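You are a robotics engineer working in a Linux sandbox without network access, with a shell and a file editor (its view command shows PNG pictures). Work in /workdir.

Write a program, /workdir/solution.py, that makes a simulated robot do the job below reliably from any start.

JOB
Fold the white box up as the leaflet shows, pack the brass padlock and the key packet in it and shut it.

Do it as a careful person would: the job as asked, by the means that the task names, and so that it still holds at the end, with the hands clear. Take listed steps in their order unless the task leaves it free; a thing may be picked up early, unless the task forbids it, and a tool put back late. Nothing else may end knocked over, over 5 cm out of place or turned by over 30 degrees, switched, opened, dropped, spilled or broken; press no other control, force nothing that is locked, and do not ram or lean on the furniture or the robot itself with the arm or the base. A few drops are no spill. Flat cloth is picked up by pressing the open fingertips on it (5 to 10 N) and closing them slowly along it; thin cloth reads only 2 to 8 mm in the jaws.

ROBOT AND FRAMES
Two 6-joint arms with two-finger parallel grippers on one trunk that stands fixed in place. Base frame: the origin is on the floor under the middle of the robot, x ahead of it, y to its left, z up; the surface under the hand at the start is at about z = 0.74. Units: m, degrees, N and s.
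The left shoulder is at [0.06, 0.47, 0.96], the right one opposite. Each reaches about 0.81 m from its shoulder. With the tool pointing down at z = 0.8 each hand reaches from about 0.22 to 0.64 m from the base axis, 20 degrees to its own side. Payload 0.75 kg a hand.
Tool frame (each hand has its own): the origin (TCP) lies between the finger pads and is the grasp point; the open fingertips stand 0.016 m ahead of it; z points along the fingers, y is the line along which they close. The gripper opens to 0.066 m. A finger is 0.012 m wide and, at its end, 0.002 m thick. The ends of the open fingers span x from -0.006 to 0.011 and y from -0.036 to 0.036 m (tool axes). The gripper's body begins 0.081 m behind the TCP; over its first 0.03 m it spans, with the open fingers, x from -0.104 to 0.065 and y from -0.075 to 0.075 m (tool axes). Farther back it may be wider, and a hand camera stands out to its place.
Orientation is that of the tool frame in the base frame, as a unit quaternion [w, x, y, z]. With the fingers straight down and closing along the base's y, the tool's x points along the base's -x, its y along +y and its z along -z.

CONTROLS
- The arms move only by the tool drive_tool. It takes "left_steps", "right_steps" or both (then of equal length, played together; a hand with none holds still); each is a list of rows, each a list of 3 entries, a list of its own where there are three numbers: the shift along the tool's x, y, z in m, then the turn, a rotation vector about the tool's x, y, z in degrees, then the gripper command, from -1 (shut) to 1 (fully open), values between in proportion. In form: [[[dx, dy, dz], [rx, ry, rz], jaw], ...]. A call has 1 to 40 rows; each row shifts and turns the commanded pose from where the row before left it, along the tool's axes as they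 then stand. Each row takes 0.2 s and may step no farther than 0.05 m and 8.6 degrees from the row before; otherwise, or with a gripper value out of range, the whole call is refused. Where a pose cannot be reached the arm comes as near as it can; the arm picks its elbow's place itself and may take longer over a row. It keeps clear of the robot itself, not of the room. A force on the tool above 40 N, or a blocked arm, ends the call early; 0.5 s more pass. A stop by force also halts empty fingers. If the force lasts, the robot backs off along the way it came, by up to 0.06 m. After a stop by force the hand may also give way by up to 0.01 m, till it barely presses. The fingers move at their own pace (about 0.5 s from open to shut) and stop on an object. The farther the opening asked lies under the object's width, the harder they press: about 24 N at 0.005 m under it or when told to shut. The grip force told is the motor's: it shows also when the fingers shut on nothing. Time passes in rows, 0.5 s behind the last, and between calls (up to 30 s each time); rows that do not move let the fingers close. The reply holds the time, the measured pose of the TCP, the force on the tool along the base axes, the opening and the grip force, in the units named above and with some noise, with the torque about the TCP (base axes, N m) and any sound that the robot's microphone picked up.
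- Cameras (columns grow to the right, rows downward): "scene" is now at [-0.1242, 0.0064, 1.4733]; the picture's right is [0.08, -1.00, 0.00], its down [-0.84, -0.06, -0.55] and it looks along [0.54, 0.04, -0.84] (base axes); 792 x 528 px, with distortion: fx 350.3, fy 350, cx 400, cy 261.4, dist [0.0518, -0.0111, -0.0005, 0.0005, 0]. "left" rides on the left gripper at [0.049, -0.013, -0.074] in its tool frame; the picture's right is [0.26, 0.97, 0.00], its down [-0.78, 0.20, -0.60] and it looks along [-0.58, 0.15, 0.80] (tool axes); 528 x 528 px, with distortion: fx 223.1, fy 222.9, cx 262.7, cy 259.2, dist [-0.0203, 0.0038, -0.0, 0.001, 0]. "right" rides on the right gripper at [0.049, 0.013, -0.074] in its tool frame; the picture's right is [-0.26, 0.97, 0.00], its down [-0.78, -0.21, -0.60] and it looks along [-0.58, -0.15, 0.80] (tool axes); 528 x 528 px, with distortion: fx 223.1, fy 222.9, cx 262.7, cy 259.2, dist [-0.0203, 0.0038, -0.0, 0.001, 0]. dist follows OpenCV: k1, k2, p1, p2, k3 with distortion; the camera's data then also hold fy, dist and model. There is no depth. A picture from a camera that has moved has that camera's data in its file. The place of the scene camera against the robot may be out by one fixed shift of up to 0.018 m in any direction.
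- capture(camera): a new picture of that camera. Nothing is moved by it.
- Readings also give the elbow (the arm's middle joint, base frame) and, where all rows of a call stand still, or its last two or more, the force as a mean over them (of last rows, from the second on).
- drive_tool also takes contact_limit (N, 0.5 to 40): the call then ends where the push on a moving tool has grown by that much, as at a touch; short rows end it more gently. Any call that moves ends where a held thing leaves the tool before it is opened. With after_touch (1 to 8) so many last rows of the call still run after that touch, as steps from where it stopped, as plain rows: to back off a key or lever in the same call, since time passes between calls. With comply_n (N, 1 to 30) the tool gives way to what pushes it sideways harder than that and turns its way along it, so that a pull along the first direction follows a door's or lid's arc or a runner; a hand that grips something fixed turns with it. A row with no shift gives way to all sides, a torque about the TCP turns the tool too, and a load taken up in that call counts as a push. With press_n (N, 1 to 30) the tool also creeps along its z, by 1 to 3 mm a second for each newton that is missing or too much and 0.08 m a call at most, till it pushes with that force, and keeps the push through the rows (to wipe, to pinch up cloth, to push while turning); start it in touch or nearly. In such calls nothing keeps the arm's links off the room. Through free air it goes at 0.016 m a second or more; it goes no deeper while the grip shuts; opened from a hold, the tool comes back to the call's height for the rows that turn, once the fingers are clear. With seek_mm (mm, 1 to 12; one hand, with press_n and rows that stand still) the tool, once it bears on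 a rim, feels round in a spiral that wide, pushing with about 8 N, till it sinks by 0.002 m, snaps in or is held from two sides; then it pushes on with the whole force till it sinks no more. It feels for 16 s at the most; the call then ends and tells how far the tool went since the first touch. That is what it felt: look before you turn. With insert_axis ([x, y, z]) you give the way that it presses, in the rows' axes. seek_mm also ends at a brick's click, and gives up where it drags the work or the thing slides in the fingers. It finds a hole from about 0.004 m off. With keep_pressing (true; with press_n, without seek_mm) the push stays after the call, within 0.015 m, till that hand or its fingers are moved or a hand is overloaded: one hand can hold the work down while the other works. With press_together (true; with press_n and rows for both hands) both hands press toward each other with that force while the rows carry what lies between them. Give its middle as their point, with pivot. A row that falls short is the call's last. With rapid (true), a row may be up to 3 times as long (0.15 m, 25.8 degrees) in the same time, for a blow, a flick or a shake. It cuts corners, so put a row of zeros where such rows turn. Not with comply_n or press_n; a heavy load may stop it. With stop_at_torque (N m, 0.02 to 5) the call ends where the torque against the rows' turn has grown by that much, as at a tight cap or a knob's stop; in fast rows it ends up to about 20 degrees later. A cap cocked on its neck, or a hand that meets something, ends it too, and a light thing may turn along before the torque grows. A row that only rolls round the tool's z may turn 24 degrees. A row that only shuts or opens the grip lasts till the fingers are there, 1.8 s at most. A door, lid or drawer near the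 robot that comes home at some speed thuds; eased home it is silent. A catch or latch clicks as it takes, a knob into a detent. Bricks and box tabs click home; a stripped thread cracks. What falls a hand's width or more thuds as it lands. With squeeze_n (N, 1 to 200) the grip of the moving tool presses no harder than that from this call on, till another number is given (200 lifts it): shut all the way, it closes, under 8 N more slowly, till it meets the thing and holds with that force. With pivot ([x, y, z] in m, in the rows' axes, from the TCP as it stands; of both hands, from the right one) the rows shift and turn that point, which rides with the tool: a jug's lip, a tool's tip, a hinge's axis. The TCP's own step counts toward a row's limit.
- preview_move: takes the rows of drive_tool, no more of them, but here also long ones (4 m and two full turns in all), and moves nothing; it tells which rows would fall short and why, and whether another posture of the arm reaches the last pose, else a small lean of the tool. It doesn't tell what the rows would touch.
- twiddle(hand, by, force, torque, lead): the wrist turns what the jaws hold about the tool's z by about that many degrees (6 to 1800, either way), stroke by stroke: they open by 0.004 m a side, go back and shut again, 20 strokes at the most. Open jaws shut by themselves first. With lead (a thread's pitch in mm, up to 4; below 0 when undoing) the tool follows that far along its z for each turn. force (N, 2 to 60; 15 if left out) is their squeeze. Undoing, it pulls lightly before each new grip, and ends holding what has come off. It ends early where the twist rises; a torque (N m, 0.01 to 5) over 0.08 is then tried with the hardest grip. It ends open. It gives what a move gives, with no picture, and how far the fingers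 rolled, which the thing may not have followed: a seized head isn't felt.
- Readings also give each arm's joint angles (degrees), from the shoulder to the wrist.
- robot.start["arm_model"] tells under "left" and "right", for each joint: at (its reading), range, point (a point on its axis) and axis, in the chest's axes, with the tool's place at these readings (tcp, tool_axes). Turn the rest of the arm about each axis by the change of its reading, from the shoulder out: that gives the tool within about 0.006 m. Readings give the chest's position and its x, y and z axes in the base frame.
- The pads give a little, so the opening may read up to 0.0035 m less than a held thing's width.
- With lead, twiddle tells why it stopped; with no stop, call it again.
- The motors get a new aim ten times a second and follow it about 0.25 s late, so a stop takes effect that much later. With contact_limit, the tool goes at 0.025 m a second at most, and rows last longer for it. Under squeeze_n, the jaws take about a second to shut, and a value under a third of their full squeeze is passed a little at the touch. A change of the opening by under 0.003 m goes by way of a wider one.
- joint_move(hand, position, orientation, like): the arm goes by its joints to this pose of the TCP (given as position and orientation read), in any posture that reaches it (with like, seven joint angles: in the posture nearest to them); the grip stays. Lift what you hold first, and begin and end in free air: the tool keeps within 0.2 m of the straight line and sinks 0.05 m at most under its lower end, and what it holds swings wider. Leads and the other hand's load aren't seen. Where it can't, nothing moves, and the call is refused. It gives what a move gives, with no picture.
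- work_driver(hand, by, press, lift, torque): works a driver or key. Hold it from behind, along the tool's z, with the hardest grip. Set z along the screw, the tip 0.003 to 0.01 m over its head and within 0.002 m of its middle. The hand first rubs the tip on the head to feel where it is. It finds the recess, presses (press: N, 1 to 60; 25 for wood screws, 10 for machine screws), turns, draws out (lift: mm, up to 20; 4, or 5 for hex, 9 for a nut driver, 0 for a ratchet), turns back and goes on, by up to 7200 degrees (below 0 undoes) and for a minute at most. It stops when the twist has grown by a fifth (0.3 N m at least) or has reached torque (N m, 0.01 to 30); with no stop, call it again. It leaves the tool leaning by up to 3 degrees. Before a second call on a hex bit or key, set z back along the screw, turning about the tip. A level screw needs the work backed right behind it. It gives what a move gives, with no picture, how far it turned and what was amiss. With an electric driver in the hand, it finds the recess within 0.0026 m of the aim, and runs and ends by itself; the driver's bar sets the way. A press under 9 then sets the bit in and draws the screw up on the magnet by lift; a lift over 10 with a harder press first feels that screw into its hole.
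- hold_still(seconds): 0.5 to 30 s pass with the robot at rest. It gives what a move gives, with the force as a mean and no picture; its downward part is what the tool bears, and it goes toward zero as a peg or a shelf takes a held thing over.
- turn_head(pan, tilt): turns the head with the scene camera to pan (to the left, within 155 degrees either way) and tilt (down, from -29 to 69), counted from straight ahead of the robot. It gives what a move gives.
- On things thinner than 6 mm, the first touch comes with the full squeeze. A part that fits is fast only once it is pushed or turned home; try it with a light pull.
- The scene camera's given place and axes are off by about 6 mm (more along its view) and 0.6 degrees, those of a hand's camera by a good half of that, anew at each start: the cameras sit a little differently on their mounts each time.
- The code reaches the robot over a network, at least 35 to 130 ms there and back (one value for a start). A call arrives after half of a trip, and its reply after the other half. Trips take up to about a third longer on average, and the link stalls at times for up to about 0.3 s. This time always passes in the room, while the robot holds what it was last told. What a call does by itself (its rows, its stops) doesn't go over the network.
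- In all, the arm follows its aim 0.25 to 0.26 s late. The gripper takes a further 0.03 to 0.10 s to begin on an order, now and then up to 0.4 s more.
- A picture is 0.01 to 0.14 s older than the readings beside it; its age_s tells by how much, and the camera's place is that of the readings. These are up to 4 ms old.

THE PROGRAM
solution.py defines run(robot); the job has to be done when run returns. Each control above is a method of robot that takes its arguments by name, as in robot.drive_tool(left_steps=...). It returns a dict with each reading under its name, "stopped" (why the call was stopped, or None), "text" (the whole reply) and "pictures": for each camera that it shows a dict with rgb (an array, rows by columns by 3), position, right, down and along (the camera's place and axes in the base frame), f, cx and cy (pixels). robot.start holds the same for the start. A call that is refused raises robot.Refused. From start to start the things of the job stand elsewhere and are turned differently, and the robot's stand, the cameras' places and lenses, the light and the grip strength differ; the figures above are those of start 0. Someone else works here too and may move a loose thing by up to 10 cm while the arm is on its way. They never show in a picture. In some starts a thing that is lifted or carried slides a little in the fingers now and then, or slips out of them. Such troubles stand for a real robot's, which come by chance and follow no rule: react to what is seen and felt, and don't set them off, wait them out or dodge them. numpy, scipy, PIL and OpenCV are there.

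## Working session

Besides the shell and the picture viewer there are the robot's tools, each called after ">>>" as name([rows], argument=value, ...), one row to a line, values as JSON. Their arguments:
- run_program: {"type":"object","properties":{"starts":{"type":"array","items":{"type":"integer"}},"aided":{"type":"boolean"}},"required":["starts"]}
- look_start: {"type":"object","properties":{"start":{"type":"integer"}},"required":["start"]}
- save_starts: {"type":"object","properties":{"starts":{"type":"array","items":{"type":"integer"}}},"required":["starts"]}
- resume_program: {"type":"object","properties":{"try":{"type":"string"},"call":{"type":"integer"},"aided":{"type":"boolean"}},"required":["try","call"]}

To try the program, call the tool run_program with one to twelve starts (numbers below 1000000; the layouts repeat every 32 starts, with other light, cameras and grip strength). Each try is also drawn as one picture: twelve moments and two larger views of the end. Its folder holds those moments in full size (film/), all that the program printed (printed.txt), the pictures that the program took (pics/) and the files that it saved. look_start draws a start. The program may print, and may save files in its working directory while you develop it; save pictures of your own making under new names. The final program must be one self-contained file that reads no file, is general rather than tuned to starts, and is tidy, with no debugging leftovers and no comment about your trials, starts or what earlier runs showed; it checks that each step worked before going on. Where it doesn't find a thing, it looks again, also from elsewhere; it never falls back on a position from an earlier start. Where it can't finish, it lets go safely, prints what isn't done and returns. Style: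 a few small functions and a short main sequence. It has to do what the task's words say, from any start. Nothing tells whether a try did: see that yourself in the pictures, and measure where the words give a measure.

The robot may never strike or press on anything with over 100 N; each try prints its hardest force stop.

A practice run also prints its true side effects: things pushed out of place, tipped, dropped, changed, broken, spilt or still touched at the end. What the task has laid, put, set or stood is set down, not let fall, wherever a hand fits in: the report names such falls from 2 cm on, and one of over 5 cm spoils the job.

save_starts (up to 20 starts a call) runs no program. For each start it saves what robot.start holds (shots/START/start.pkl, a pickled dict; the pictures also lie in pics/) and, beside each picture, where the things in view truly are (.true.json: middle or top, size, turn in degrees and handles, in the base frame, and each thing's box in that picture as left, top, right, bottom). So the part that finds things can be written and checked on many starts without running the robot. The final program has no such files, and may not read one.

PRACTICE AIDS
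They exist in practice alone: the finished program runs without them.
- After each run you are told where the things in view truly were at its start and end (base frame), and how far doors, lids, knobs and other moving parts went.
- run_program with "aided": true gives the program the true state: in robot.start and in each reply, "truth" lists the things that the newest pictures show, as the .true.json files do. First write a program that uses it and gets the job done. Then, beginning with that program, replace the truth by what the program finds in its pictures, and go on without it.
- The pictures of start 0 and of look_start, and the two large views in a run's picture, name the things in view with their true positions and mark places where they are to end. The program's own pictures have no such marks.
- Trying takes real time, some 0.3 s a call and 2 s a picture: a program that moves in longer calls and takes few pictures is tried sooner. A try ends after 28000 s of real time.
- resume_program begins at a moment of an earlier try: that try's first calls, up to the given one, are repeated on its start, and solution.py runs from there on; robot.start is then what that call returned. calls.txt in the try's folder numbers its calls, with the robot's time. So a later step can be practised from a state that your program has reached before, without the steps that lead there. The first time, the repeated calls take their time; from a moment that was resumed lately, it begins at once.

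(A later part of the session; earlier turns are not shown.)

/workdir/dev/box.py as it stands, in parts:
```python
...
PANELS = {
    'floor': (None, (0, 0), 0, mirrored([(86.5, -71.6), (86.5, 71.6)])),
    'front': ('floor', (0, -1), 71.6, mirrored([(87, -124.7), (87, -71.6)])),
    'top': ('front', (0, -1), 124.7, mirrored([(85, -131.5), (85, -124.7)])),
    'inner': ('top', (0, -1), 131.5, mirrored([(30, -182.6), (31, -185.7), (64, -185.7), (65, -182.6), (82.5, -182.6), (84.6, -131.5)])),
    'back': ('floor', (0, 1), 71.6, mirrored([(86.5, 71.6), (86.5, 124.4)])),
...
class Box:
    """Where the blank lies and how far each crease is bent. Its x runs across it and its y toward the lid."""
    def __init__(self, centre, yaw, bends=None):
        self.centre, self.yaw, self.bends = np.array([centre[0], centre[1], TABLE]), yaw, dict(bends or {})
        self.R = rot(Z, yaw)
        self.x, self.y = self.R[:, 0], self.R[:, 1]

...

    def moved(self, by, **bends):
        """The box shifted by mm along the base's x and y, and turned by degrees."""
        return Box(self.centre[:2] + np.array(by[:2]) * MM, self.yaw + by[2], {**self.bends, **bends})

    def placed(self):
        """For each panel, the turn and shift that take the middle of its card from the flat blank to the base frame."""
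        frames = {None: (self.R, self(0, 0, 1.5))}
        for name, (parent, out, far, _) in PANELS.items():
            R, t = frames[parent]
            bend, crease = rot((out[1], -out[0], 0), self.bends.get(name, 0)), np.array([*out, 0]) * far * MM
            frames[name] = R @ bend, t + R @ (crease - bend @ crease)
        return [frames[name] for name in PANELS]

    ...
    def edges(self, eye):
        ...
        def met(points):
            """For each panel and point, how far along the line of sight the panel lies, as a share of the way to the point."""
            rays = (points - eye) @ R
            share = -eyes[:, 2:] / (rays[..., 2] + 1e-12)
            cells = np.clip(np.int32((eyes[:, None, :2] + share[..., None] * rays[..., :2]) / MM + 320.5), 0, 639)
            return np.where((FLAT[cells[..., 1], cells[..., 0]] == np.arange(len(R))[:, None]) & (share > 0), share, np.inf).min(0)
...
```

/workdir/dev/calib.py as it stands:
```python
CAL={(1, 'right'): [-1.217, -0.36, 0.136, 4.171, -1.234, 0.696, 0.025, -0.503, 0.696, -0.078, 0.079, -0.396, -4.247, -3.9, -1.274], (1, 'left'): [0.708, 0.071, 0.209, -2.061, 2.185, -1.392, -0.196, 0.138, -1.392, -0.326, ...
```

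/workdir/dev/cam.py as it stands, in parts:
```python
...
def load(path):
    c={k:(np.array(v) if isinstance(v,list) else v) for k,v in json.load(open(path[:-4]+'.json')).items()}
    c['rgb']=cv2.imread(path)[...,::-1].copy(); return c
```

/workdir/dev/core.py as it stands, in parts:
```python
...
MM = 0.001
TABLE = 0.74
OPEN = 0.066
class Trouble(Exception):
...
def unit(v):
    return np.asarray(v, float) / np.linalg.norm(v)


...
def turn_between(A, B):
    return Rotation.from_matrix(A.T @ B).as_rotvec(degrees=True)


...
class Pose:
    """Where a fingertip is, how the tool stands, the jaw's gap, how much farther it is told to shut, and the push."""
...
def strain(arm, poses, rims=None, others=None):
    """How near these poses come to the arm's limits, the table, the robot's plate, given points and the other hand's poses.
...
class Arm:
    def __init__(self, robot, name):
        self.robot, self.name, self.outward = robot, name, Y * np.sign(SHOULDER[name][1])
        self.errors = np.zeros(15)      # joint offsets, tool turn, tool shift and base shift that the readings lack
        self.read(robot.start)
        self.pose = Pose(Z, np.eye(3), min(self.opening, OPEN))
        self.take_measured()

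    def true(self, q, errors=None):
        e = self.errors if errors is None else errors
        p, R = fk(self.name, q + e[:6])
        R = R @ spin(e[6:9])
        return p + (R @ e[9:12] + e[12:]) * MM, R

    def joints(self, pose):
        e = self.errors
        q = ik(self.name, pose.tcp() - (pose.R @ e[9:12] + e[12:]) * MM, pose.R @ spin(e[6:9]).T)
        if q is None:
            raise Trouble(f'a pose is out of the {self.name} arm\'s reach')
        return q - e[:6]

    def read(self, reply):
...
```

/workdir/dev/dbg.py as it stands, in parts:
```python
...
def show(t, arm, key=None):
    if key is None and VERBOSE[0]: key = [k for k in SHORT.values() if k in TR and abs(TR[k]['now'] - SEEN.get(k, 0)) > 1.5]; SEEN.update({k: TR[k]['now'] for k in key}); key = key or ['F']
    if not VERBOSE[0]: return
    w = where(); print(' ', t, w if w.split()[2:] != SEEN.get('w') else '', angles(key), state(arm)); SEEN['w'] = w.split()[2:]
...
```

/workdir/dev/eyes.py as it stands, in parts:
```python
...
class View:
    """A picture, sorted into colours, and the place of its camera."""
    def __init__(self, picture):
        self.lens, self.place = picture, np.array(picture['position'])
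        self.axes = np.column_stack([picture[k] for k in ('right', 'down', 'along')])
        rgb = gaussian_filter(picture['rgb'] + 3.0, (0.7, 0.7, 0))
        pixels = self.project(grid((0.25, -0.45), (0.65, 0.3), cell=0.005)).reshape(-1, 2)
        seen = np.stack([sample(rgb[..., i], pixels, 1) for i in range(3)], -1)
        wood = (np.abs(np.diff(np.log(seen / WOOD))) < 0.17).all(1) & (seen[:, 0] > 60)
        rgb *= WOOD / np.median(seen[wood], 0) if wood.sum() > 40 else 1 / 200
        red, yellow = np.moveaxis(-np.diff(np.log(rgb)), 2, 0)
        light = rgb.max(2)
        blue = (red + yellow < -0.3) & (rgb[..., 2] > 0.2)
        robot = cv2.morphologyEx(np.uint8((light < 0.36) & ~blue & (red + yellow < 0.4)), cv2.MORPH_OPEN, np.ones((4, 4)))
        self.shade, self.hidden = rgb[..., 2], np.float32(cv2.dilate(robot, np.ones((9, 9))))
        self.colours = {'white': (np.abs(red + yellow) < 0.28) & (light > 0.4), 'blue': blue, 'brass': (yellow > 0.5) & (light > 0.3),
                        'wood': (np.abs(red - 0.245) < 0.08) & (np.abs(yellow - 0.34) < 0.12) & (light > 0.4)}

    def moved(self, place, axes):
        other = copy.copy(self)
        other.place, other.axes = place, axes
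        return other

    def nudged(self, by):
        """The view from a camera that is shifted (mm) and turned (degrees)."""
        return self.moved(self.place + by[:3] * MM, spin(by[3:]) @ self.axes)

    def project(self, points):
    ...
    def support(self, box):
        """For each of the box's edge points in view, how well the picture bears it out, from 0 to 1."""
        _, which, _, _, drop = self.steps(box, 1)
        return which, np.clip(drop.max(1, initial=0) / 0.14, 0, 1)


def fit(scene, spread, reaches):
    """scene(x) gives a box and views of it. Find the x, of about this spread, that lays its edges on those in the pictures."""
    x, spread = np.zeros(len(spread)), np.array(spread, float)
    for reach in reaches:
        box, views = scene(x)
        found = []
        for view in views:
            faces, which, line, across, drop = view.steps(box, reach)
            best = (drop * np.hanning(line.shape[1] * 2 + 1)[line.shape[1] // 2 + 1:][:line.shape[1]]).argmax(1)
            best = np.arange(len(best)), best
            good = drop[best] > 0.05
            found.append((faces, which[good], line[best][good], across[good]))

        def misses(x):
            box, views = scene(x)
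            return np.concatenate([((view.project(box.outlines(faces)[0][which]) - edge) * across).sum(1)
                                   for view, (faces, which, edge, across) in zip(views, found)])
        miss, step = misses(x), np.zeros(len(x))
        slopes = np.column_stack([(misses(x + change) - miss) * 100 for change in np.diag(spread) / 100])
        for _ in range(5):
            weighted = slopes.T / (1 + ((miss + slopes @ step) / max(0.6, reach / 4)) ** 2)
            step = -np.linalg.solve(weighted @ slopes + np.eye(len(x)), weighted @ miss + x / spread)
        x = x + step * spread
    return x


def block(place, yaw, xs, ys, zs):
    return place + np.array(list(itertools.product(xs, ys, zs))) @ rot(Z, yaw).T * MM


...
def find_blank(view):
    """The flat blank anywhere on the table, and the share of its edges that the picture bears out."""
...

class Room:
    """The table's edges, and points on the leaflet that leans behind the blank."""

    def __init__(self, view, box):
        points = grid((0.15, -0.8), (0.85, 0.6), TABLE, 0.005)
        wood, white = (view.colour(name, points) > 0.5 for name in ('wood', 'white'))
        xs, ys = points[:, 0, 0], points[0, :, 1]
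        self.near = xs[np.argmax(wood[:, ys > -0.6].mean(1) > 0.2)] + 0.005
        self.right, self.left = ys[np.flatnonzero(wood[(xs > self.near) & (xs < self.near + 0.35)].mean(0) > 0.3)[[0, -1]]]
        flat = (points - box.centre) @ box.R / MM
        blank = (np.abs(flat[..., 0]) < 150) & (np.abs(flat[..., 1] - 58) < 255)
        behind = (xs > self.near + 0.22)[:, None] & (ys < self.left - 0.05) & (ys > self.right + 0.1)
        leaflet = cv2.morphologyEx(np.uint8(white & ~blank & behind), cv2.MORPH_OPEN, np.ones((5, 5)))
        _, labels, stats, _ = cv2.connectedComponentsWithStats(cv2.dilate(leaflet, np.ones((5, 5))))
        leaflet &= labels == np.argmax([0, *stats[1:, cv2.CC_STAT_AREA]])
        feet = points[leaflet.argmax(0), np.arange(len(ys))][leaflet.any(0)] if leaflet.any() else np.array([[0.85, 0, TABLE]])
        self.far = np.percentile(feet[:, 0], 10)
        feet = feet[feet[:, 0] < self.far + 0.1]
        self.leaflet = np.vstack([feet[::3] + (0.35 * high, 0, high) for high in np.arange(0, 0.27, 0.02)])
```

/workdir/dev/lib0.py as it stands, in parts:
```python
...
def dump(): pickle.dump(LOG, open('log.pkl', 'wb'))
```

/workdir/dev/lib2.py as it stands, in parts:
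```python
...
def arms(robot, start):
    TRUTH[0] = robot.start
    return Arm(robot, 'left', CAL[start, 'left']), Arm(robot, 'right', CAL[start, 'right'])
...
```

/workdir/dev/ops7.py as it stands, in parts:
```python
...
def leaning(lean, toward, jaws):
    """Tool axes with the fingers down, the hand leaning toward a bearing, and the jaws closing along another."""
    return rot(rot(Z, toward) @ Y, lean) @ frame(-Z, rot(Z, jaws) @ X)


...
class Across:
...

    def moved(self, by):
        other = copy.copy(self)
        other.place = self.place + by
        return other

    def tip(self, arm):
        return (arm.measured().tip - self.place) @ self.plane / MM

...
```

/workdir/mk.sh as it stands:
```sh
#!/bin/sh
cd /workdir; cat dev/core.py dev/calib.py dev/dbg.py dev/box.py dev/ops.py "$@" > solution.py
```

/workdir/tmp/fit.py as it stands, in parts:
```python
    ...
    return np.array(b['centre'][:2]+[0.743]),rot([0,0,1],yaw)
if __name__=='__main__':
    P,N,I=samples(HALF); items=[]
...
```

```bash
cd /workdir && python3 - <<'E'
s=open('dev/eyes.py').read()
s=s.replace('''def block(place''','''class Fingers:
    """The outline of the open fingers in tool axes, which a picture is fitted to in the way of a box's."""

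    def __init__(self, gap):
        rows = []
        for s in (1, -1):
            back, front = np.array([-1.2, gap * 500, 16.1]), np.array([8.9, gap * 500 + 0.2, 16.5])
            for a, b, inward in ((back + (-8.8, 2.3, -25), back, X), (back, front, -Z), (front, front + (4.3, 7.6, -20), -Y)):
                rows += [np.array([(a + (b - a) * t) * MM, inward, unit(b - a)]) * (1, s, 1) for t in np.linspace(0.15, 0.85, 10)]
        self.parts = np.moveaxis(rows, 1, 0)

    def edges(self, eye):
        return 0, np.full(len(self.parts[0]), True)

    def outlines(self, faces):
        return self.parts


def block(place''')
open('dev/eyes.py','w').write(s)
E
cat > dev/bench.py <<'E'


# ---------------------------------------------------------------- finding out where the hands truly are

ERRORS = np.array([1.5, 0.5, 0.5, 3, 3, 2, 0.4, 0.4, 0.4, 0.5, 0.5, 0.5, 20, 20, 1.5])     # how large an arm's errors may be


def survey(arm, box, room, count=10):
    """Poses, as unlike as may be, from which the hand's camera looks at the flat blank."""
    poses = []
    for y, far, lean, toward, jaws in itertools.product((-90, 20, 130), (0.22, 0.3), (10, 25, 45), range(0, 360, 45), range(0, 360, 45)):
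        R = leaning(lean, toward, jaws)
        pose = Pose(box(0, y) - R @ (arm.mount[1][:, 2] * far + arm.mount[0] - Z * 0.016), R, OPEN)
        if pose.tip[2] > TABLE + 0.07 and pose.tip[0] < room.far - 0.1 and strain(arm, [pose], room.leaflet) < 0.85:
            poses.append(pose)
    if len(poses) < count:
        raise Trouble(f'the {arm.name} hand cannot come near the blank')
    joints = np.array([arm.joints(pose) for pose in poses]) * (2, 2, 2, 1, 1, 0.5)
    chosen = [int(np.argmax([pose.tip[2] - pose.R[2, 2] for pose in poses]))]
    while len(chosen) < count:
        chosen.append(int(cdist(joints, joints[chosen]).min(1).argmax()))
    order = chosen[:1]
    while len(order) < count:
        order.append(min(set(chosen) - set(order), key=lambda i: np.linalg.norm(joints[i] - joints[order[-1]])))
    return [poses[i] for i in order]


def find_mount(arm, views):
    """Where the camera sits on the hand, from the fingers that all its pictures show."""
    mean = views[0].moved(*arm.mount)
    mean.shade, mean.hidden = np.mean([view.shade for view in views], 0), 0 * mean.hidden
    fingers = Fingers(OPEN)
    shift = fit(lambda x: (fingers, [mean.nudged(np.r_[x, 0, 0, 0])]), (5, 5, 5), (22, 16, 12, 8, 5, 3, 3))
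    return arm.mount[0] + shift * MM, arm.mount[1]


def locate(view, box, starts):
    """The view moved to where it truly was taken from, or None."""
    for start in starts:
        x = fit(lambda x: (box, [view.nudged(x + start)]), (15, 15, 10, 4, 4, 4), (30, 20, 14, 9, 6, 4, 2, 2))
        support = view.nudged(x + start).support(box)[1]
        if len(support) > 60 and support.mean() > 0.75:
            return view.nudged(x + start)


def calibrate(arm, box, shots):
    """Fit the arm's errors to pictures of the flat blank, each with the joints' readings. Tells how many fitted."""
    def misses(errors):
        cameras = [(arm.camera(q, errors), view) for q, view in located]
        return np.concatenate([np.r_[(p - view.place) / MM, 3 * turn_between(A, view.axes)] for (p, A), view in cameras] + [errors / ERRORS])
    arm.mount = find_mount(arm, [view for _, view in shots])
    starts = [np.r_[0, 0, 0, a, b, 0] for a, b in itertools.product((0, -6, 6), repeat=2)]
    for _ in range(2):
        located = []
        for q, view in shots:
            view = locate(view.moved(*arm.camera(q)), box, starts)
            if view:
                located.append((q, view))
                arm.errors = least_squares(misses, arm.errors, loss='soft_l1').x
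    NOTE.append((len(located), np.linalg.norm(misses(arm.errors)[:-15].reshape(-1, 6), axis=1).round(1)))
    return np.sum(np.linalg.norm(misses(arm.errors)[:-15].reshape(-1, 6), axis=1) < 4)
E
python3 - <<'E'
s=open('/workdir/dev/core.py').read()
s=s.replace('''        self.read(robot.start)
        self.pose =''','''        self.read(robot.start)
        (p, R), picture = self.read_pose, robot.start['pictures'][name]
        self.mount = R.T @ (picture['position'] - p), R.T @ np.column_stack([picture[k] for k in ('right', 'down', 'along')])
        self.pose =''')
s=s.replace('''    def joints(self, pose):''','''    def camera(self, q, errors=None):
        p, R = self.true(q, errors)
        return p + R @ self.mount[0], R @ self.mount[1]

    def joints(self, pose):''')
open('/workdir/dev/core.py','w').write(s)
E
cat > tmp/c1.py <<'E'
import pickle,json,time,sys,glob
for f in ('core','calib','box','eyes','ops','bench'): exec(open(f'dev/{f}.py').read())
np.set_printoptions(suppress=True,linewidth=200,precision=1); NOTE=[]
class Rb: pass
for s in (1,23,27):
    r=Rb(); r.start=pickle.load(open(f'shots/{s}/start.pkl','rb')); log=pickle.load(open(f'runs/013_start{s}/log.pkl','rb'))
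    b=[t for t in log[0]['truth'] if t['name']=='white box'][0]; tb=Box(b['centre'],b['yaw'])
    sup,box=find_blank(View(r.start['pictures']['scene'])); d=(box.centre-tb.centre)*1000; print(s,d,box.yaw-tb.yaw)
    for n in ('left','right'):
        arm=Arm(r,n); shots=[]; t0=time.time(); m0=arm.mount[0]
        for e in [e for e in log if e['cam']==n][::2]:
            arm.read(e['state']); shots.append((arm.read_q,View(e['pic'])))
        k=calibrate(arm,box,shots); print(n,k,NOTE[-1],(arm.mount[0]-m0)*1000,'%.0fs'%(time.time()-t0)); print('   ',arm.errors,'\n   ',np.array(CAL[s,n]))
        t0=time.time(); ps=survey(arm,box,Room(View(r.start['pictures']['scene']),box)); print(time.time()-t0)
        if s==1: 
            for p in ps: print(p.tip*1000,arm.joints(p))
E
python3 tmp/c1.py
```

```text
1 [ 7.9 12.3  0. ] -0.1059811608598693
left 11 (11, array([0.5, 1.4, 0.9, 0.4, 2. , 3.4, 2.2, 2.1, 1.6, 0.7, 1.2])) [-0.6 -0.4 -0. ] 7s
    [ 0.5 -0.1  0.4 -2.   2.2 -2.8 -0.   0.  -0.1 -0.2  0.2  0.1 17.7 13.5  0.8] 
    [ 0.7  0.1  0.2 -2.1  2.2 -1.4 -0.2  0.1 -1.4 -0.3 -0.1  0.4  7.5  0.9  1.8]
0.35570764541625977
[408.8 133.2 909.9] [-49.9  33.4  67.1   8.4  84.7  42.6]
[437.6 -54.6 856.6] [-60.1  39.5  79.   33.5  17.7 142.4]
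[409.4 106.3 830.4] [-65.   29.9 103.7  66.8  42.6  25.3]
[293.4 138.7 823.8] [-61.8  12.1 124.4  22.   18.  -30.9]
[463.5 190.4 862.9] [-36.5  17.6 106.7  -5.5  28.7 107.5]
[316.5 120.4 869.3] [-41.5  11.6 125.5 -73.6  31.2  24.9]
[348.9 -25.5 815.1] [-52.9  36.5  94.9 -68.1  25.1   9.3]
[459.6 -54.1 934.6] [ -45.8   43.    56.7  -37.2   49.7 -115.4]
[338.7 -94.9 815.1] [ -72.1   43.    81.9   57.9   20.3 -160.5]
[437.7 216.1 823.7] [ -33.5   16.3  131.9 -144.1   13.2 -111.6]
right 10 (11, array([2.2, 1. , 0.7, 1. , 1.1, 1.7, 1.2, 1.6, 2.4, 1.7, 4.8])) [-1.3  2.3 -1.4] 6s
    [-1.7 -0.2 -0.1  4.3 -1.2  1.1  0.1 -0.5  0.   0.1  0.1  0.1  0.3 10.1 -0.5] 
    [-1.2 -0.4  0.1  4.2 -1.2  0.7  0.  -0.5  0.7 -0.1  0.1 -0.4 -4.2 -3.9 -1.3]
0.4885866641998291
[329.7 -42.8 909.7] [55.2 35.5 63.9  4.2 88.3 51.6]
[ 398.7 -221.6  867.2] [ 18.2  33.7  88.2  34.1  86.8 -42.4]
[ 345.9 -145.5  922.5] [ 39.5   6.8 109.8  21.9  52.   67.2]
[ 295.  -218.2  894.1] [ 71.8  15.7 112.9 -45.   80.   -2.7]
[ 355.7 -291.6  894.1] [ 51.6  -8.2 145.1 -78.6  35.9 -24.9]
[278.3 -43.8 867.2] [  71.1   12.3  125.3  -93.8   17.7 -163.8]
[379.2   7.1 813.2] [  71.9   42.7   83.3  -61.3   53.3 -165. ]
[ 464.9 -227.8  836.3] [  28.    18.3  112.3   12.7   27.6 -168.4]
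[ 412.8 -360.5  825.1] [  0.6   9.3 144.4  99.8  32.4 126.4]
[292.   65.3 867.2] [ 74.5  27.6  99.2 -63.4  23.2 166.5]
23 [-6.6 -4.4  0. ] 359.4539716372477
left 11 (11, array([1.6, 1.6, 3.6, 0.8, 0.9, 0.9, 1.4, 0.6, 1.2, 0.8, 0.9])) [-1.1 -2.7  3.7] 9s
    [ -0.8  -0.1   0.    1.1  -2.6  -2.7  -0.3  -0.1  -0.1  -0.2  -0.1  -0.1 -12.   -1.9   1. ] 
    [-0.7 -0.3  0.5  1.2 -2.8 -1.4 -0.1 -0.2 -1.4 -0.5  0.2  0.1 -5.9  1.2  1.1]
0.3966856002807617
right 10 (11, array([0.9, 1. , 1. , 1.2, 0.4, 5.4, 3. , 0.5, 0.4, 0.8, 2.2])) [-1.9 -0.2 -1.5] 7s
    [ -1.2  -0.4   0.3   3.3  -3.    3.2  -0.1  -0.    0.1  -0.1   0.1   0.2 -17.7  -6.3  -0.1] 
    [-0.8 -0.5  0.3  3.2 -2.9  1.8  0.1 -0.1  1.8 -0.1  0.1  0.2 -8.5 -4.3 -0.6]
0.5115838050842285
27 [17.6 10.1  0. ] 360.20455922738336
left 11 (11, array([1.5, 0.7, 1.3, 1. , 2.8, 1.7, 0.8, 1.1, 0.8, 1.3, 1. ])) [-1.7 -2.2 -1.3] 9s
    [ 0.8  0.  -0.3 -2.5  3.   1.9 -0.5 -0.3  0.1 -0.1 -0.1 -0.1 25.6 11.   0.1] 
    [ 0.6 -0.1 -0.2 -2.4  3.   0.9 -0.4 -0.3  0.9 -0.7  0.1  0.5  9.5  2.  -0.2]
0.42340612411499023
right 11 (11, array([1.3, 1.1, 0.9, 0.9, 0.4, 2. , 3.1, 0.4, 1. , 1. , 3. ])) [ 4.4 -0.9 -4.3] 7s
    [ 1.1  0.1  0.1 -2.3 -1.1  0.8 -0.  -0.2  0.  -0.   0.1  0.2 17.2  8.9 -0.4] 
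    [ 0.9  0.  -0.  -2.3 -1.   0.4  0.1 -0.1  0.4 -0.1  0.2  0.3 -2.5 -0.  -0.9]
0.46771669387817383
```

```bash
cd /workdir && python3 - <<'E'
s=open('dev/box.py').read()
s=s.replace('''    def moved(self, by, **bends):
        """The box shifted by mm along the base's x and y, and turned by degrees."""
        return Box(self.centre[:2] + np.array(by[:2]) * MM, self.yaw + by[2], {**self.bends, **bends})
''','''    def moved(self, by):
        """The box shifted by mm along the base's x and y, and turned by degrees."""
        return Box(self.centre[:2] + np.array(by[:2]) * MM, self.yaw + by[2], self.bends)

    def bent(self, bends):
        return Box(self.centre, self.yaw, {**self.bends, **bends})
''')
s=s.replace("np.array([centre[0], centre[1], TABLE]), yaw, dict(bends or {})","np.array([centre[0], centre[1], TABLE]), yaw, {**dict.fromkeys(PANELS, 0), **(bends or {})}")
s=s.replace("self.bends.get(name, 0)","self.bends[name]")
open('dev/box.py','w').write(s)
s=open('dev/eyes.py').read()
s=s.replace('''class Room:''','''def agreement(box, views):
    return sum((view.support(box)[1] - 0.45).sum() for view in views)


def settle(box, views, reaches, loose):
    """The box with its place and bends fitted to the views. The loose bends may change much."""
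    def scene(x):
        return box.moved(x).bent({name: box.bends[name] + by for name, by in zip(names, x[3:])}), views
    names = list(PANELS)[1:]
    return scene(fit(scene, [10, 10, 3] + [4 if name in loose else 0.5 for name in names], reaches))[0]


def follow(box, views, loose):
    """The box as the views show it, given about how it was, and the share of its edges that they bear out."""
    box = settle(box, views, (16, 10, 6, 4), ())
    for name in loose:
        box = max((box.bent({name: bend}) for bend in range(-20, 125, 4)), key=lambda box: agreement(box, views))
    box = settle(box, views, (4, 3, 2), loose)
    return np.concatenate([view.support(box)[1] for view in views]).mean(), box


class Room:''')
open('dev/eyes.py','w').write(s)
E
cat > tmp/k1.py <<'E'
import pickle,json,time,sys,glob
for f in ('core','calib','box','eyes','ops','bench'): exec(open(f'dev/{f}.py').read())
np.set_printoptions(suppress=True,linewidth=200,precision=1); NOTE=[]
KEYS = dict(R=('side', 1), L=('side', -1), rf=('ear', 1, -1), lf=('ear', -1, -1), rb=('ear', 1, 1), lb=('ear', -1, 1), F='front', T='top', I='inner', B='back', lid='lid', flap='flap', rw=('wing', 1), lw=('wing', -1))
class Rb: pass
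ARMS={}
def setup(s):
    if s in ARMS: return ARMS[s]
    r=Rb(); r.start=pickle.load(open(f'shots/{s}/start.pkl','rb')); log=pickle.load(open(f'runs/013_start{s}/log.pkl','rb'))
    b=[t for t in log[0]['truth'] if t['name']=='white box'][0]; tb=Box(b['centre'],b['yaw']); arms={}
    for n in ('left','right'):
        arm=arms[n]=Arm(r,n); arm.mount=find_mount(arm,[View(e['pic']) for e in log if e['cam']==n]); arm.errors=np.array(CAL[s,n])
    v=View(log[0]['pic']); sup,box=find_blank(v); v=v.nudged(np.r_[(tb.centre-box.centre)*1000,0,0,0]); x=fit(lambda x:(tb,[v.nudged(x)]),(15,15,15,1,1,1),(8,5,3,2,2)); v=v.nudged(x)
    ARMS[s]=arms,(v.place,v.axes); return ARMS[s]
def draw(v,pic,box):
    im=pic['rgb'][...,::-1].copy(); k=1
    if im.shape[1]>600: k=3; im=cv2.resize(im,None,fx=3,fy=3,interpolation=cv2.INTER_CUBIC)
    w,sup=v.support(box); px=v.project(box.outlines(box.edges(v.place)[0])[0][w])
    for p,s in zip(px,sup): cv2.circle(im,tuple(np.int32((p+.5)*k-.5)),1,(0,int(255*s),int(255*(1-s))),-1)
    if k==3: c=np.int32(v.project(box(0,50))*3); im=cv2.getRectSubPix(im,(528,528),tuple(map(float,c)))
    return im
def load(run):
    s=int(run.split('start')[1]); arms,head=setup(s)
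    for d in pickle.load(open(f'runs/{run}/data.pkl','rb')):
        T=d['truth']; tb=Box(T['white box']['centre'],T['white box']['yaw'],{v:T[k]['now'] for k,v in KEYS.items() if k in T})
        views=[View(d['pics'][n]).moved(*arms[n].camera(d['q'][n])) for n in arms]+[View(d['pics']['scene']).moved(*head)]
        yield d,tb,views
if __name__=='__main__':
  tiles=[]; rng=np.random.default_rng(0)
  LOOSE={'R':['R'],'L':['L'],'ears':['R','L','rf','lf','rb','lb'],'front':['F'],'rw':['rw'],'lw':['lw'],'flap':['flap'],'lid':['B','lid'],'shut':['B','lid']}
  for run in sys.argv[1:]:
    for d,tb,views in load(run):
        loose=[KEYS[k] for k in LOOSE.get(d['tag'],[])]
        g=tb.moved(rng.normal(size=3)*(6,6,2)).bent({k:v+rng.normal()*(10 if k in loose else 2) for k,v in tb.bends.items() if k!='floor'})
        t0=time.time(); sup,b=follow(g,views,loose)
        print(run,d['tag'],'%.2f'%sup,(b.centre-tb.centre)[:2]*1000,'%.1f'%(b.yaw-tb.yaw),' '.join('%s %.0f(%+.0f)'%(k,tb.bends[v],b.bends[v]-tb.bends[v]) for k,v in KEYS.items() if abs(b.bends[v]-tb.bends[v])>2 or v in loose),'%.1fs'%(time.time()-t0))
        tiles.append(np.hstack([draw(v,d['pics'][n],b) for v,n in zip(views,('left','right','scene'))]))
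  pickle.dump(tiles,open('tmp/tiles.pkl','wb'))
E
python3 tmp/k1.py 050_start1 050_start23 050_start27 064_start23 066_start23 071_start23
```

```text
050_start1 flat 1.00 [0.1 0.4] 0.2 rf -0(-4) 0.6s
050_start1 R 0.93 [-0.6 -0.2] 0.2 R 94(-2) T 0(+2) 1.2s
050_start1 L 0.94 [-0.4 -0.2] -0.1 L 89(-1) I -0(+2) lid 0(+2) flap -0(+2) lw 0(+4) 1.3s
050_start1 ears 0.95 [ 0.4 -0.3] 0.4 R 89(-1) L 88(-0) rf 89(-33) lf -18(-0) rb 93(+1) lb -16(-1) rw 0(-3) 6.1s
050_start1 ears 0.92 [-0.6 -0.6] -0.3 R 89(-1) L 90(-0) rf 89(+0) lf 93(+11) rb 93(+1) lb 92(+8) B 0(+2) lid -0(-3) 4.7s
050_start1 front 0.92 [-0.6 -0.7] 0.2 F -1(-2) T 3(+4) lw 0(-2) 1.3s
050_start23 flat 1.00 [ 0.1 -0.1] -0.3 lid -0(+3) lw 0(+2) 0.9s
050_start23 R 0.96 [-0.2 -0.1] -0.2 R 90(-1) T -0(-2) 1.2s
050_start23 L 0.96 [-0.1  0. ] 0.2 L 90(-0) rw 0(-3) 1.2s
050_start23 ears 0.95 [0.2 0.5] 0.3 R 90(-1) L 89(-0) rf 90(+0) lf -22(-1) rb 90(-0) lb -18(+0) I -0(-2) lid -0(+2) 4.5s
050_start23 ears 0.93 [-0.   0.2] -0.0 R 90(-0) L 90(-101) rf 90(-0) lf 91(-3) rb 90(-0) lb 93(+3) lid -0(+3) flap 0(-3) 5.3s
050_start23 front 0.91 [-0.4 -0. ] -0.2 lb 92(-3) F 51(-1) I 23(+3) flap 0(+2) 1.5s
050_start27 flat 0.98 [0.  0.3] -0.2 lb 0(+5) F -0(-2) I -0(+3) lid 0(+3) 0.5s
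050_start27 R 0.91 [ 0.2 -0.2] -0.0 R 93(-2) lb 0(-3) F 0(-3) rw 0(-2) lw 0(-2) 1.2s
050_start27 L 0.86 [0.5 0.2] -0.4 R 90(+2) L 90(-1) 1.2s
050_start27 ears 0.85 [ 0.4 -0.8] 0.1 R 90(-1) L 89(-97) rf 94(-33) lf -22(+40) rb 94(-33) lb -18(+36) T -0(+5) 4.5s
050_start27 ears 0.87 [0.1 0. ] -0.2 R 90(-1) L 90(-0) rf 94(-33) lf 94(+2) rb 94(-0) lb 98(+2) lid -0(+2) 4.7s
050_start27 front 0.86 [-0.6  0.1] -0.2 F 52(-3) lw 0(-6) 2.1s
064_start23 front 0.86 [ 0.2 -0.2] 0.2 lf 90(-3) F 90(-1) 1.7s
066_start23 slid 0.82 [-0.5  0.6] 0.4 lf 0(-3) flap 0(-3) 0.6s
066_start23 rw 0.80 [-0.6 -0.3] 0.6 rb 91(+3) I 92(-3) flap 0(+3) rw 93(+0) lw 0(+3) 1.3s
066_start23 lw 0.78 [-0.4 -0.4] 0.1 lf 0(+3) T 87(+5) I 92(+3) lw 95(-1) 1.3s
066_start23 flap 0.78 [ 0.1 -0.3] -0.5 rf 90(-2) I 92(+2) flap 61(-1) 1.3s
066_start23 lid 0.71 [-0.8  0.4] 0.3 rf 90(+4) lf 0(+2) rb 90(-2) I 92(+3) B 0(+1) lid 34(-2) 2.1s
071_start23 lid 0.67 [-0.8  0.1] -0.2 rf 90(-3) lf 0(+4) I 92(-6) B 37(-1) lid 3(+2) 2.2s
071_start23 packed 0.68 [-0.9 -0.6] -0.4 rf 90(+3) lf 0(+2) rb 90(-3) T 87(-2) I 92(+4) 0.6s
071_start23 shut 0.78 [-0.5  1.1] 0.1 R 90(+3) L 90(+2) lb 90(+2) B 88(-3) lid 95(+1) 3.0s
071_start23 later 0.79 [-0.3  0. ] 0.3 R 90(+2) L 90(+3) lf 0(+3) rb 90(-5) T 90(+2) I 89(+2) lw 95(+3) 0.7s<string>:100: RuntimeWarning: invalid value encountered in cast
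```

```bash
cd /workdir && python3 -c "
import pickle,cv2,numpy as np
t=pickle.load(open('tmp/tiles.pkl','rb')); cv2.imwrite('tmp/a.png',np.vstack([t[i] for i in (3,15,18)]))"
```

```text
(no output)
```

View /workdir/tmp/a.png

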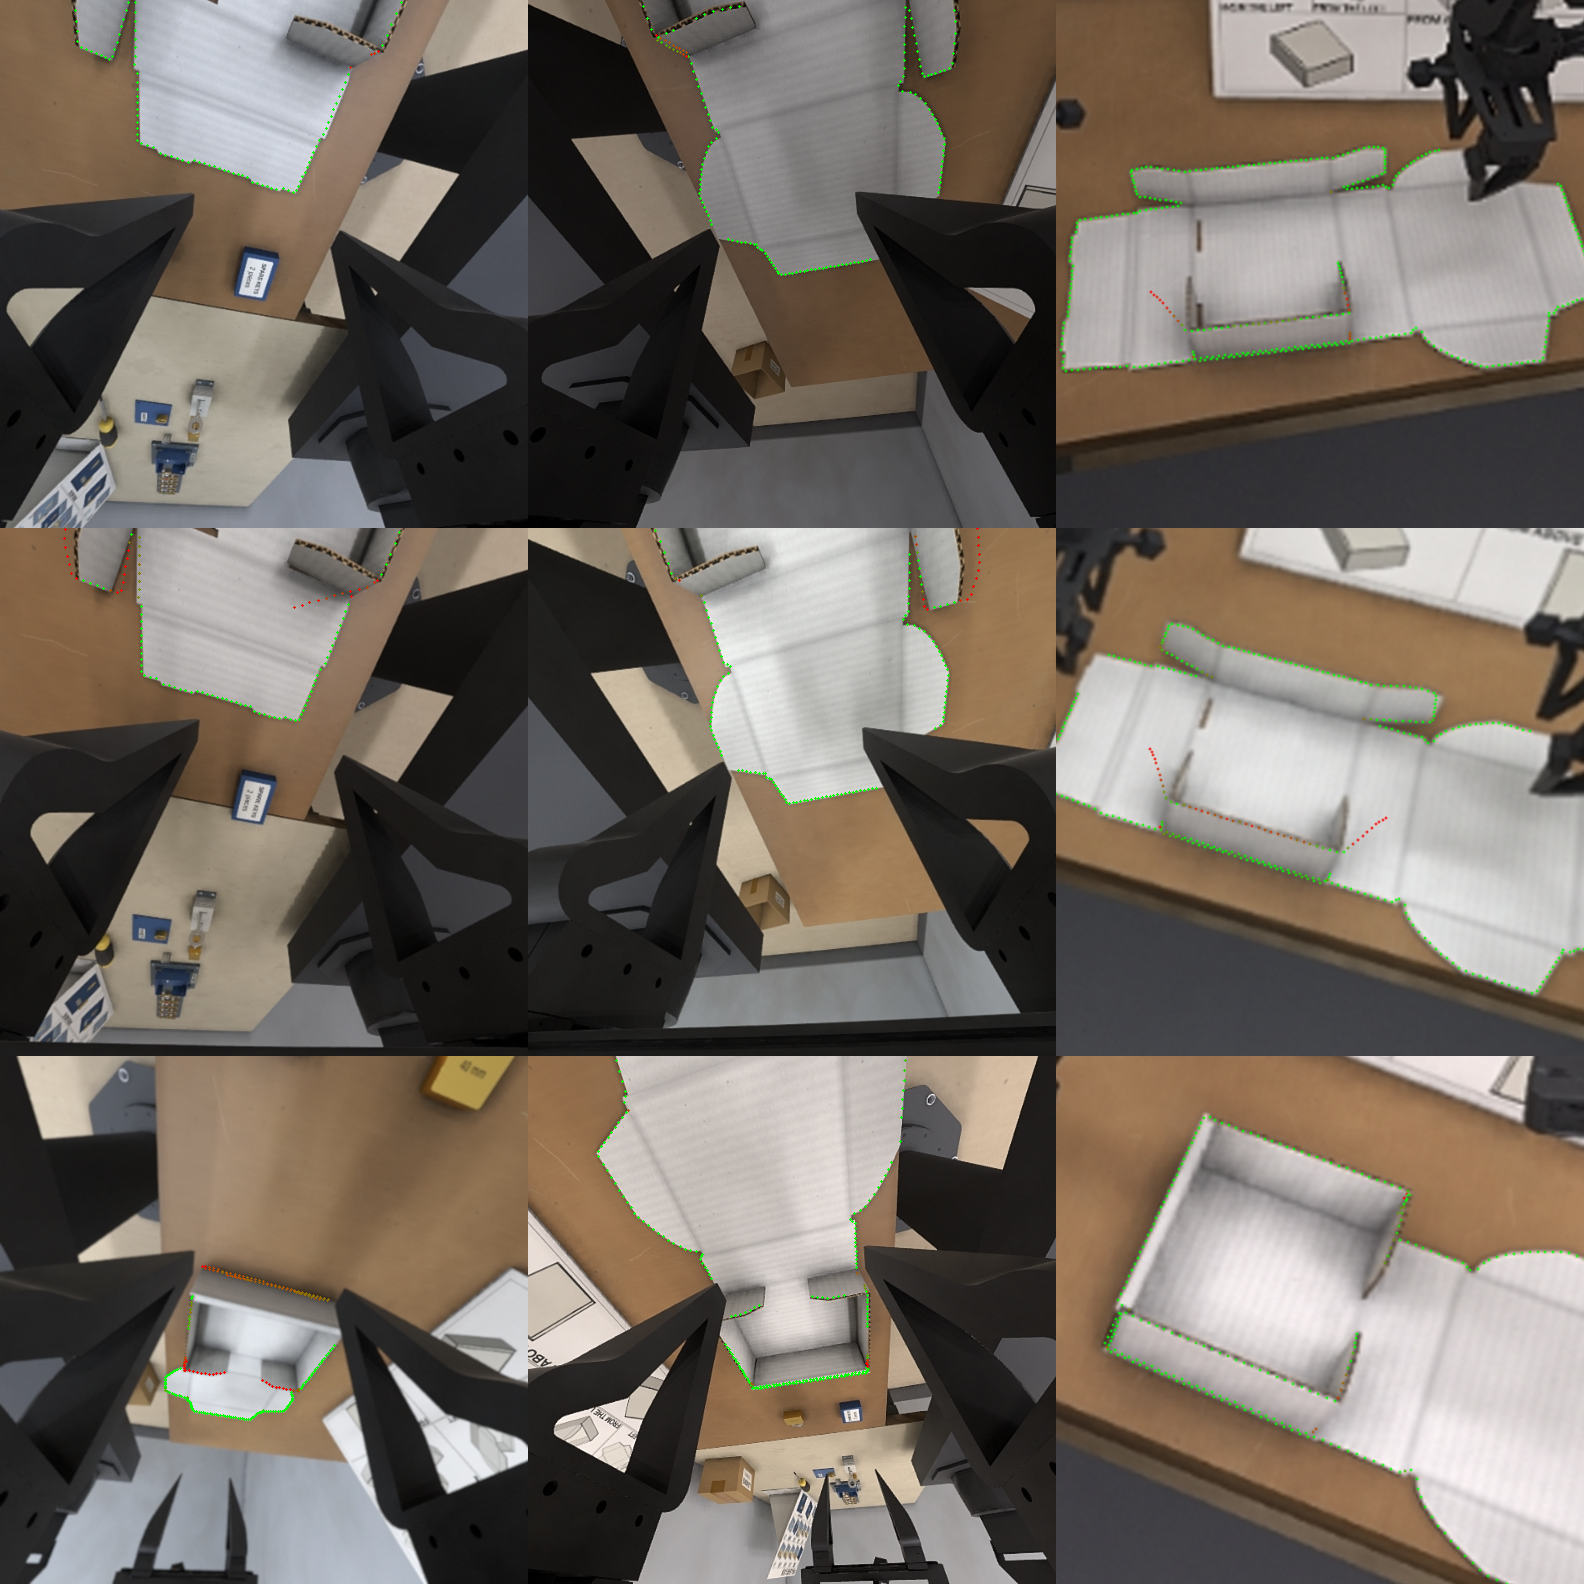

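```bash
cd /workdir && python3 - <<'E'
s=open('dev/eyes.py').read()
s=s.replace("self.shade, self.hidden = rgb[..., 2], ","self.shade, self.hidden = np.log(rgb[..., 2] + 0.1), ")
s=s.replace("drop.max(1, initial=0) / 0.14","drop.max(1, initial=0) / 0.16")
s=s.replace("good = drop[best] > 0.05","good = drop[best] > 0.06")
s=s.replace("(view.support(box)[1] - 0.45)","(view.support(box)[1] - 0.3)")
s=s.replace('''    for name in loose:
        box = max((box.bent({name: bend}) for bend in range(-20, 125, 4)), key=lambda box: agreement(box, views))
''','''    for name in loose:
        guess = box.bends[name]
        box = max((box.bent({name: bend}) for bend in range(-24, 125, 3)), key=lambda box: agreement(box, views) - abs(box.bends[name] - guess) / 15)
''')
open('dev/eyes.py','w').write(s)
s=open('dev/box.py').read()
s=s.replace("cells = np.clip(np.int32((eyes[:, None, :2] + share[..., None] * rays[..., :2]) / MM + 320.5), 0, 639)","cells = np.int32(np.clip((eyes[:, None, :2] + share[..., None] * rays[..., :2]) / MM + 320.5, 0, 639))")
open('dev/box.py','w').write(s)
E
python3 tmp/k1.py 050_start1 050_start23 050_start27 064_start23 066_start23 071_start23 061_start23 062_start23; python3 tmp/c1.py | grep -A1 -E '^(left|right)'
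```

```text
050_start1 flat 1.00 [0.  0.5] 0.2 rf -0(-4) 0.7s
050_start1 R 0.94 [-0.7 -0. ] 0.2 R 94(-2) T 0(+2) 1.9s
050_start1 L 0.96 [-0.5 -0.3] -0.1 L 89(-1) I -0(+2) lid 0(+2) flap -0(+2) lw 0(+4) 2.6s
050_start1 ears 0.94 [ 0.4 -0.3] 0.4 R 89(-1) L 88(-1) rf 89(+0) lf -18(+1) rb 93(+0) lb -16(-0) rw 0(-3) 7.6s
050_start1 ears 0.92 [-0.7 -0.5] -0.3 R 89(-1) L 90(-1) rf 89(+0) lf 93(+12) rb 93(+1) lb 92(+11) B 0(+2) lid -0(-3) 6.2s
050_start1 front 0.93 [-0.6 -0.7] 0.2 L 89(-2) F -1(-1) T 3(+4) lw 0(-2) 1.8s
050_start23 flat 0.99 [-0.  0.] -0.4 lid -0(+3) lw 0(+2) 0.6s
050_start23 R 0.97 [-0.4 -0.1] -0.2 R 90(-0) T -0(-2) 1.5s
050_start23 L 0.97 [-0.2  0.1] 0.3 L 90(-1) rw 0(-3) 1.4s
050_start23 ears 0.95 [0.1 0.5] 0.3 R 90(-0) L 89(-1) rf 90(+0) lf -22(-0) rb 90(-0) lb -18(+1) I -0(-2) lid -0(+2) 7.0s
050_start23 ears 0.92 [-0.1  0.1] -0.0 R 90(-0) L 90(-0) rf 90(-0) lf 91(+14) rb 90(-0) lb 93(+0) lid -0(+3) flap 0(-3) 7.5s
050_start23 front 0.91 [-0.4 -0.1] -0.2 lb 92(-3) F 51(-4) I 23(+3) flap 0(+2) 1.7s
050_start27 flat 0.97 [0.  0.3] -0.2 lb 0(+5) F -0(-2) I -0(+3) lid 0(+3) 0.7s
050_start27 R 0.92 [ 0.2 -0.1] -0.1 R 93(-2) rf -37(+2) lb 0(-3) F 0(-3) rw 0(-2) lw 0(-2) 1.3s
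050_start27 L 0.91 [0.5 0.2] -0.4 L 90(-1) 1.4s
050_start27 ears 0.87 [ 0.2 -0.9] 0.1 R 90(-0) L 89(-97) rf 94(+1) lf -22(+39) rb 94(+0) lb -18(+36) T -0(+5) 5.8s
050_start27 ears 0.87 [0.  0.1] -0.2 R 90(-1) L 90(-1) rf 94(-33) lf 94(+11) rb 94(-1) lb 98(+11) lid -0(+2) 7.2s
050_start27 front 0.88 [-0.4  0.2] -0.2 F 52(-3) lw 0(-6) 1.4s
064_start23 front 0.92 [0.1 0.1] 0.2 rf 90(-3) lf 90(-3) F 90(-1) 1.6s
066_start23 slid 0.88 [-0.6  0.7] 0.5 lf 0(-3) flap 0(-3) 0.6s
066_start23 rw 0.87 [-0.6 -0.3] 0.6 rb 91(+3) I 92(-3) flap 0(+3) rw 93(+1) lw 0(+3) 1.5s
066_start23 lw 0.86 [-0.5 -0.3] 0.1 lf 0(+3) F 90(-2) T 87(+5) I 92(+3) lw 95(-1) 1.6s
066_start23 flap 0.86 [ 0.1 -0.1] -0.5 rf 90(-3) I 92(+2) flap 61(-1) 1.6s
066_start23 lid 0.78 [-0.9  0.7] 0.3 rf 90(+4) lf 0(+2) rb 90(-2) I 92(+3) B 0(+1) lid 34(-1) 2.6s
071_start23 lid 0.76 [-0.6  0.3] 0.0 rf 90(-3) lf 0(+4) I 92(-6) B 37(-2) lid 3(+3) 3.2s
071_start23 packed 0.75 [-0.9 -0.3] -0.3 rf 90(+2) lf 0(+2) rb 90(-3) T 87(-2) I 92(+4) 1.0s
071_start23 shut 0.89 [-0.2  0.9] -0.1 R 90(+2) lb 90(+2) B 88(-3) lid 95(-0) 2.6s
071_start23 later 0.90 [-0.2  0. ] 0.0 R 90(+2) rf 90(-2) lf 0(+3) rb 90(-5) T 90(+2) I 89(+2) lw 95(+3) 0.6s
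061_start23 front 0.91 [-0.1  0.2] -0.1 rf 90(+2) F 1(-0) 1.4s
062_start23 front 0.93 [-0.2 -0. ] -0.2 F 49(-1) I 17(-2) 1.5s
left 11 (11, array([0.6, 0.7, 0.8, 0.7, 2.1, 2.9, 2.1, 2.1, 1.6, 0.7, 0.9])) [-0.7 -0.4  0.5] 10s
    [ 0.5 -0.2  0.5 -2.   2.2 -2.8 -0.   0.1 -0.1 -0.2  0.1  0.2 14.3 14.6  0.9] 
--
right 10 (11, array([1.2, 1.1, 0.8, 0.9, 1.3, 2. , 1. , 1.6, 2.4, 1.7, 4.4])) [-1.4  2.3 -1. ] 8s
    [-1.6 -0.2 -0.   4.3 -1.2  1.2  0.1 -0.5  0.   0.2  0.1  0.1 -2.3 10.8 -0.3] 
--
left 11 (11, array([1.2, 2. , 3.2, 1.4, 1.1, 1.4, 0.8, 0.7, 1.9, 0.9, 1.5])) [-1.2 -2.6  4.5] 10s
    [ -0.7  -0.1   0.    1.   -2.5  -2.7  -0.3   0.   -0.1  -0.3  -0.3  -0.2 -14.9  -3.2   0.9] 
--
right 10 (11, array([1.2, 1.1, 1.3, 1. , 0.5, 5.2, 2.7, 0.5, 0.5, 0.8, 2.6])) [-1.9 -0.3 -1.1] 8s
    [ -1.2  -0.4   0.3   3.3  -2.9   3.2  -0.1   0.1   0.1  -0.2   0.1   0.3 -20.1  -7.2   0. ] 
--
left 11 (11, array([1.5, 0.7, 1.2, 1.3, 2.1, 1.9, 1. , 1.3, 1. , 1.4, 0.8])) [-1.8 -2.1 -0.7] 9s
    [ 0.9 -0.  -0.3 -2.5  3.   2.  -0.5 -0.2  0.1 -0.1 -0.1 -0.1 20.3  9.8  0.2] 
--
right 11 (11, array([1.5, 1.2, 0.7, 0.8, 0.5, 2.2, 3. , 0.4, 1. , 1.1, 3.8])) [ 4.3 -0.9 -3.7] 9s
    [ 1.2  0.1  0.  -2.3 -1.1  0.8 -0.1 -0.1  0.   0.   0.   0.1 13.5  8.2 -0.1] 
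```

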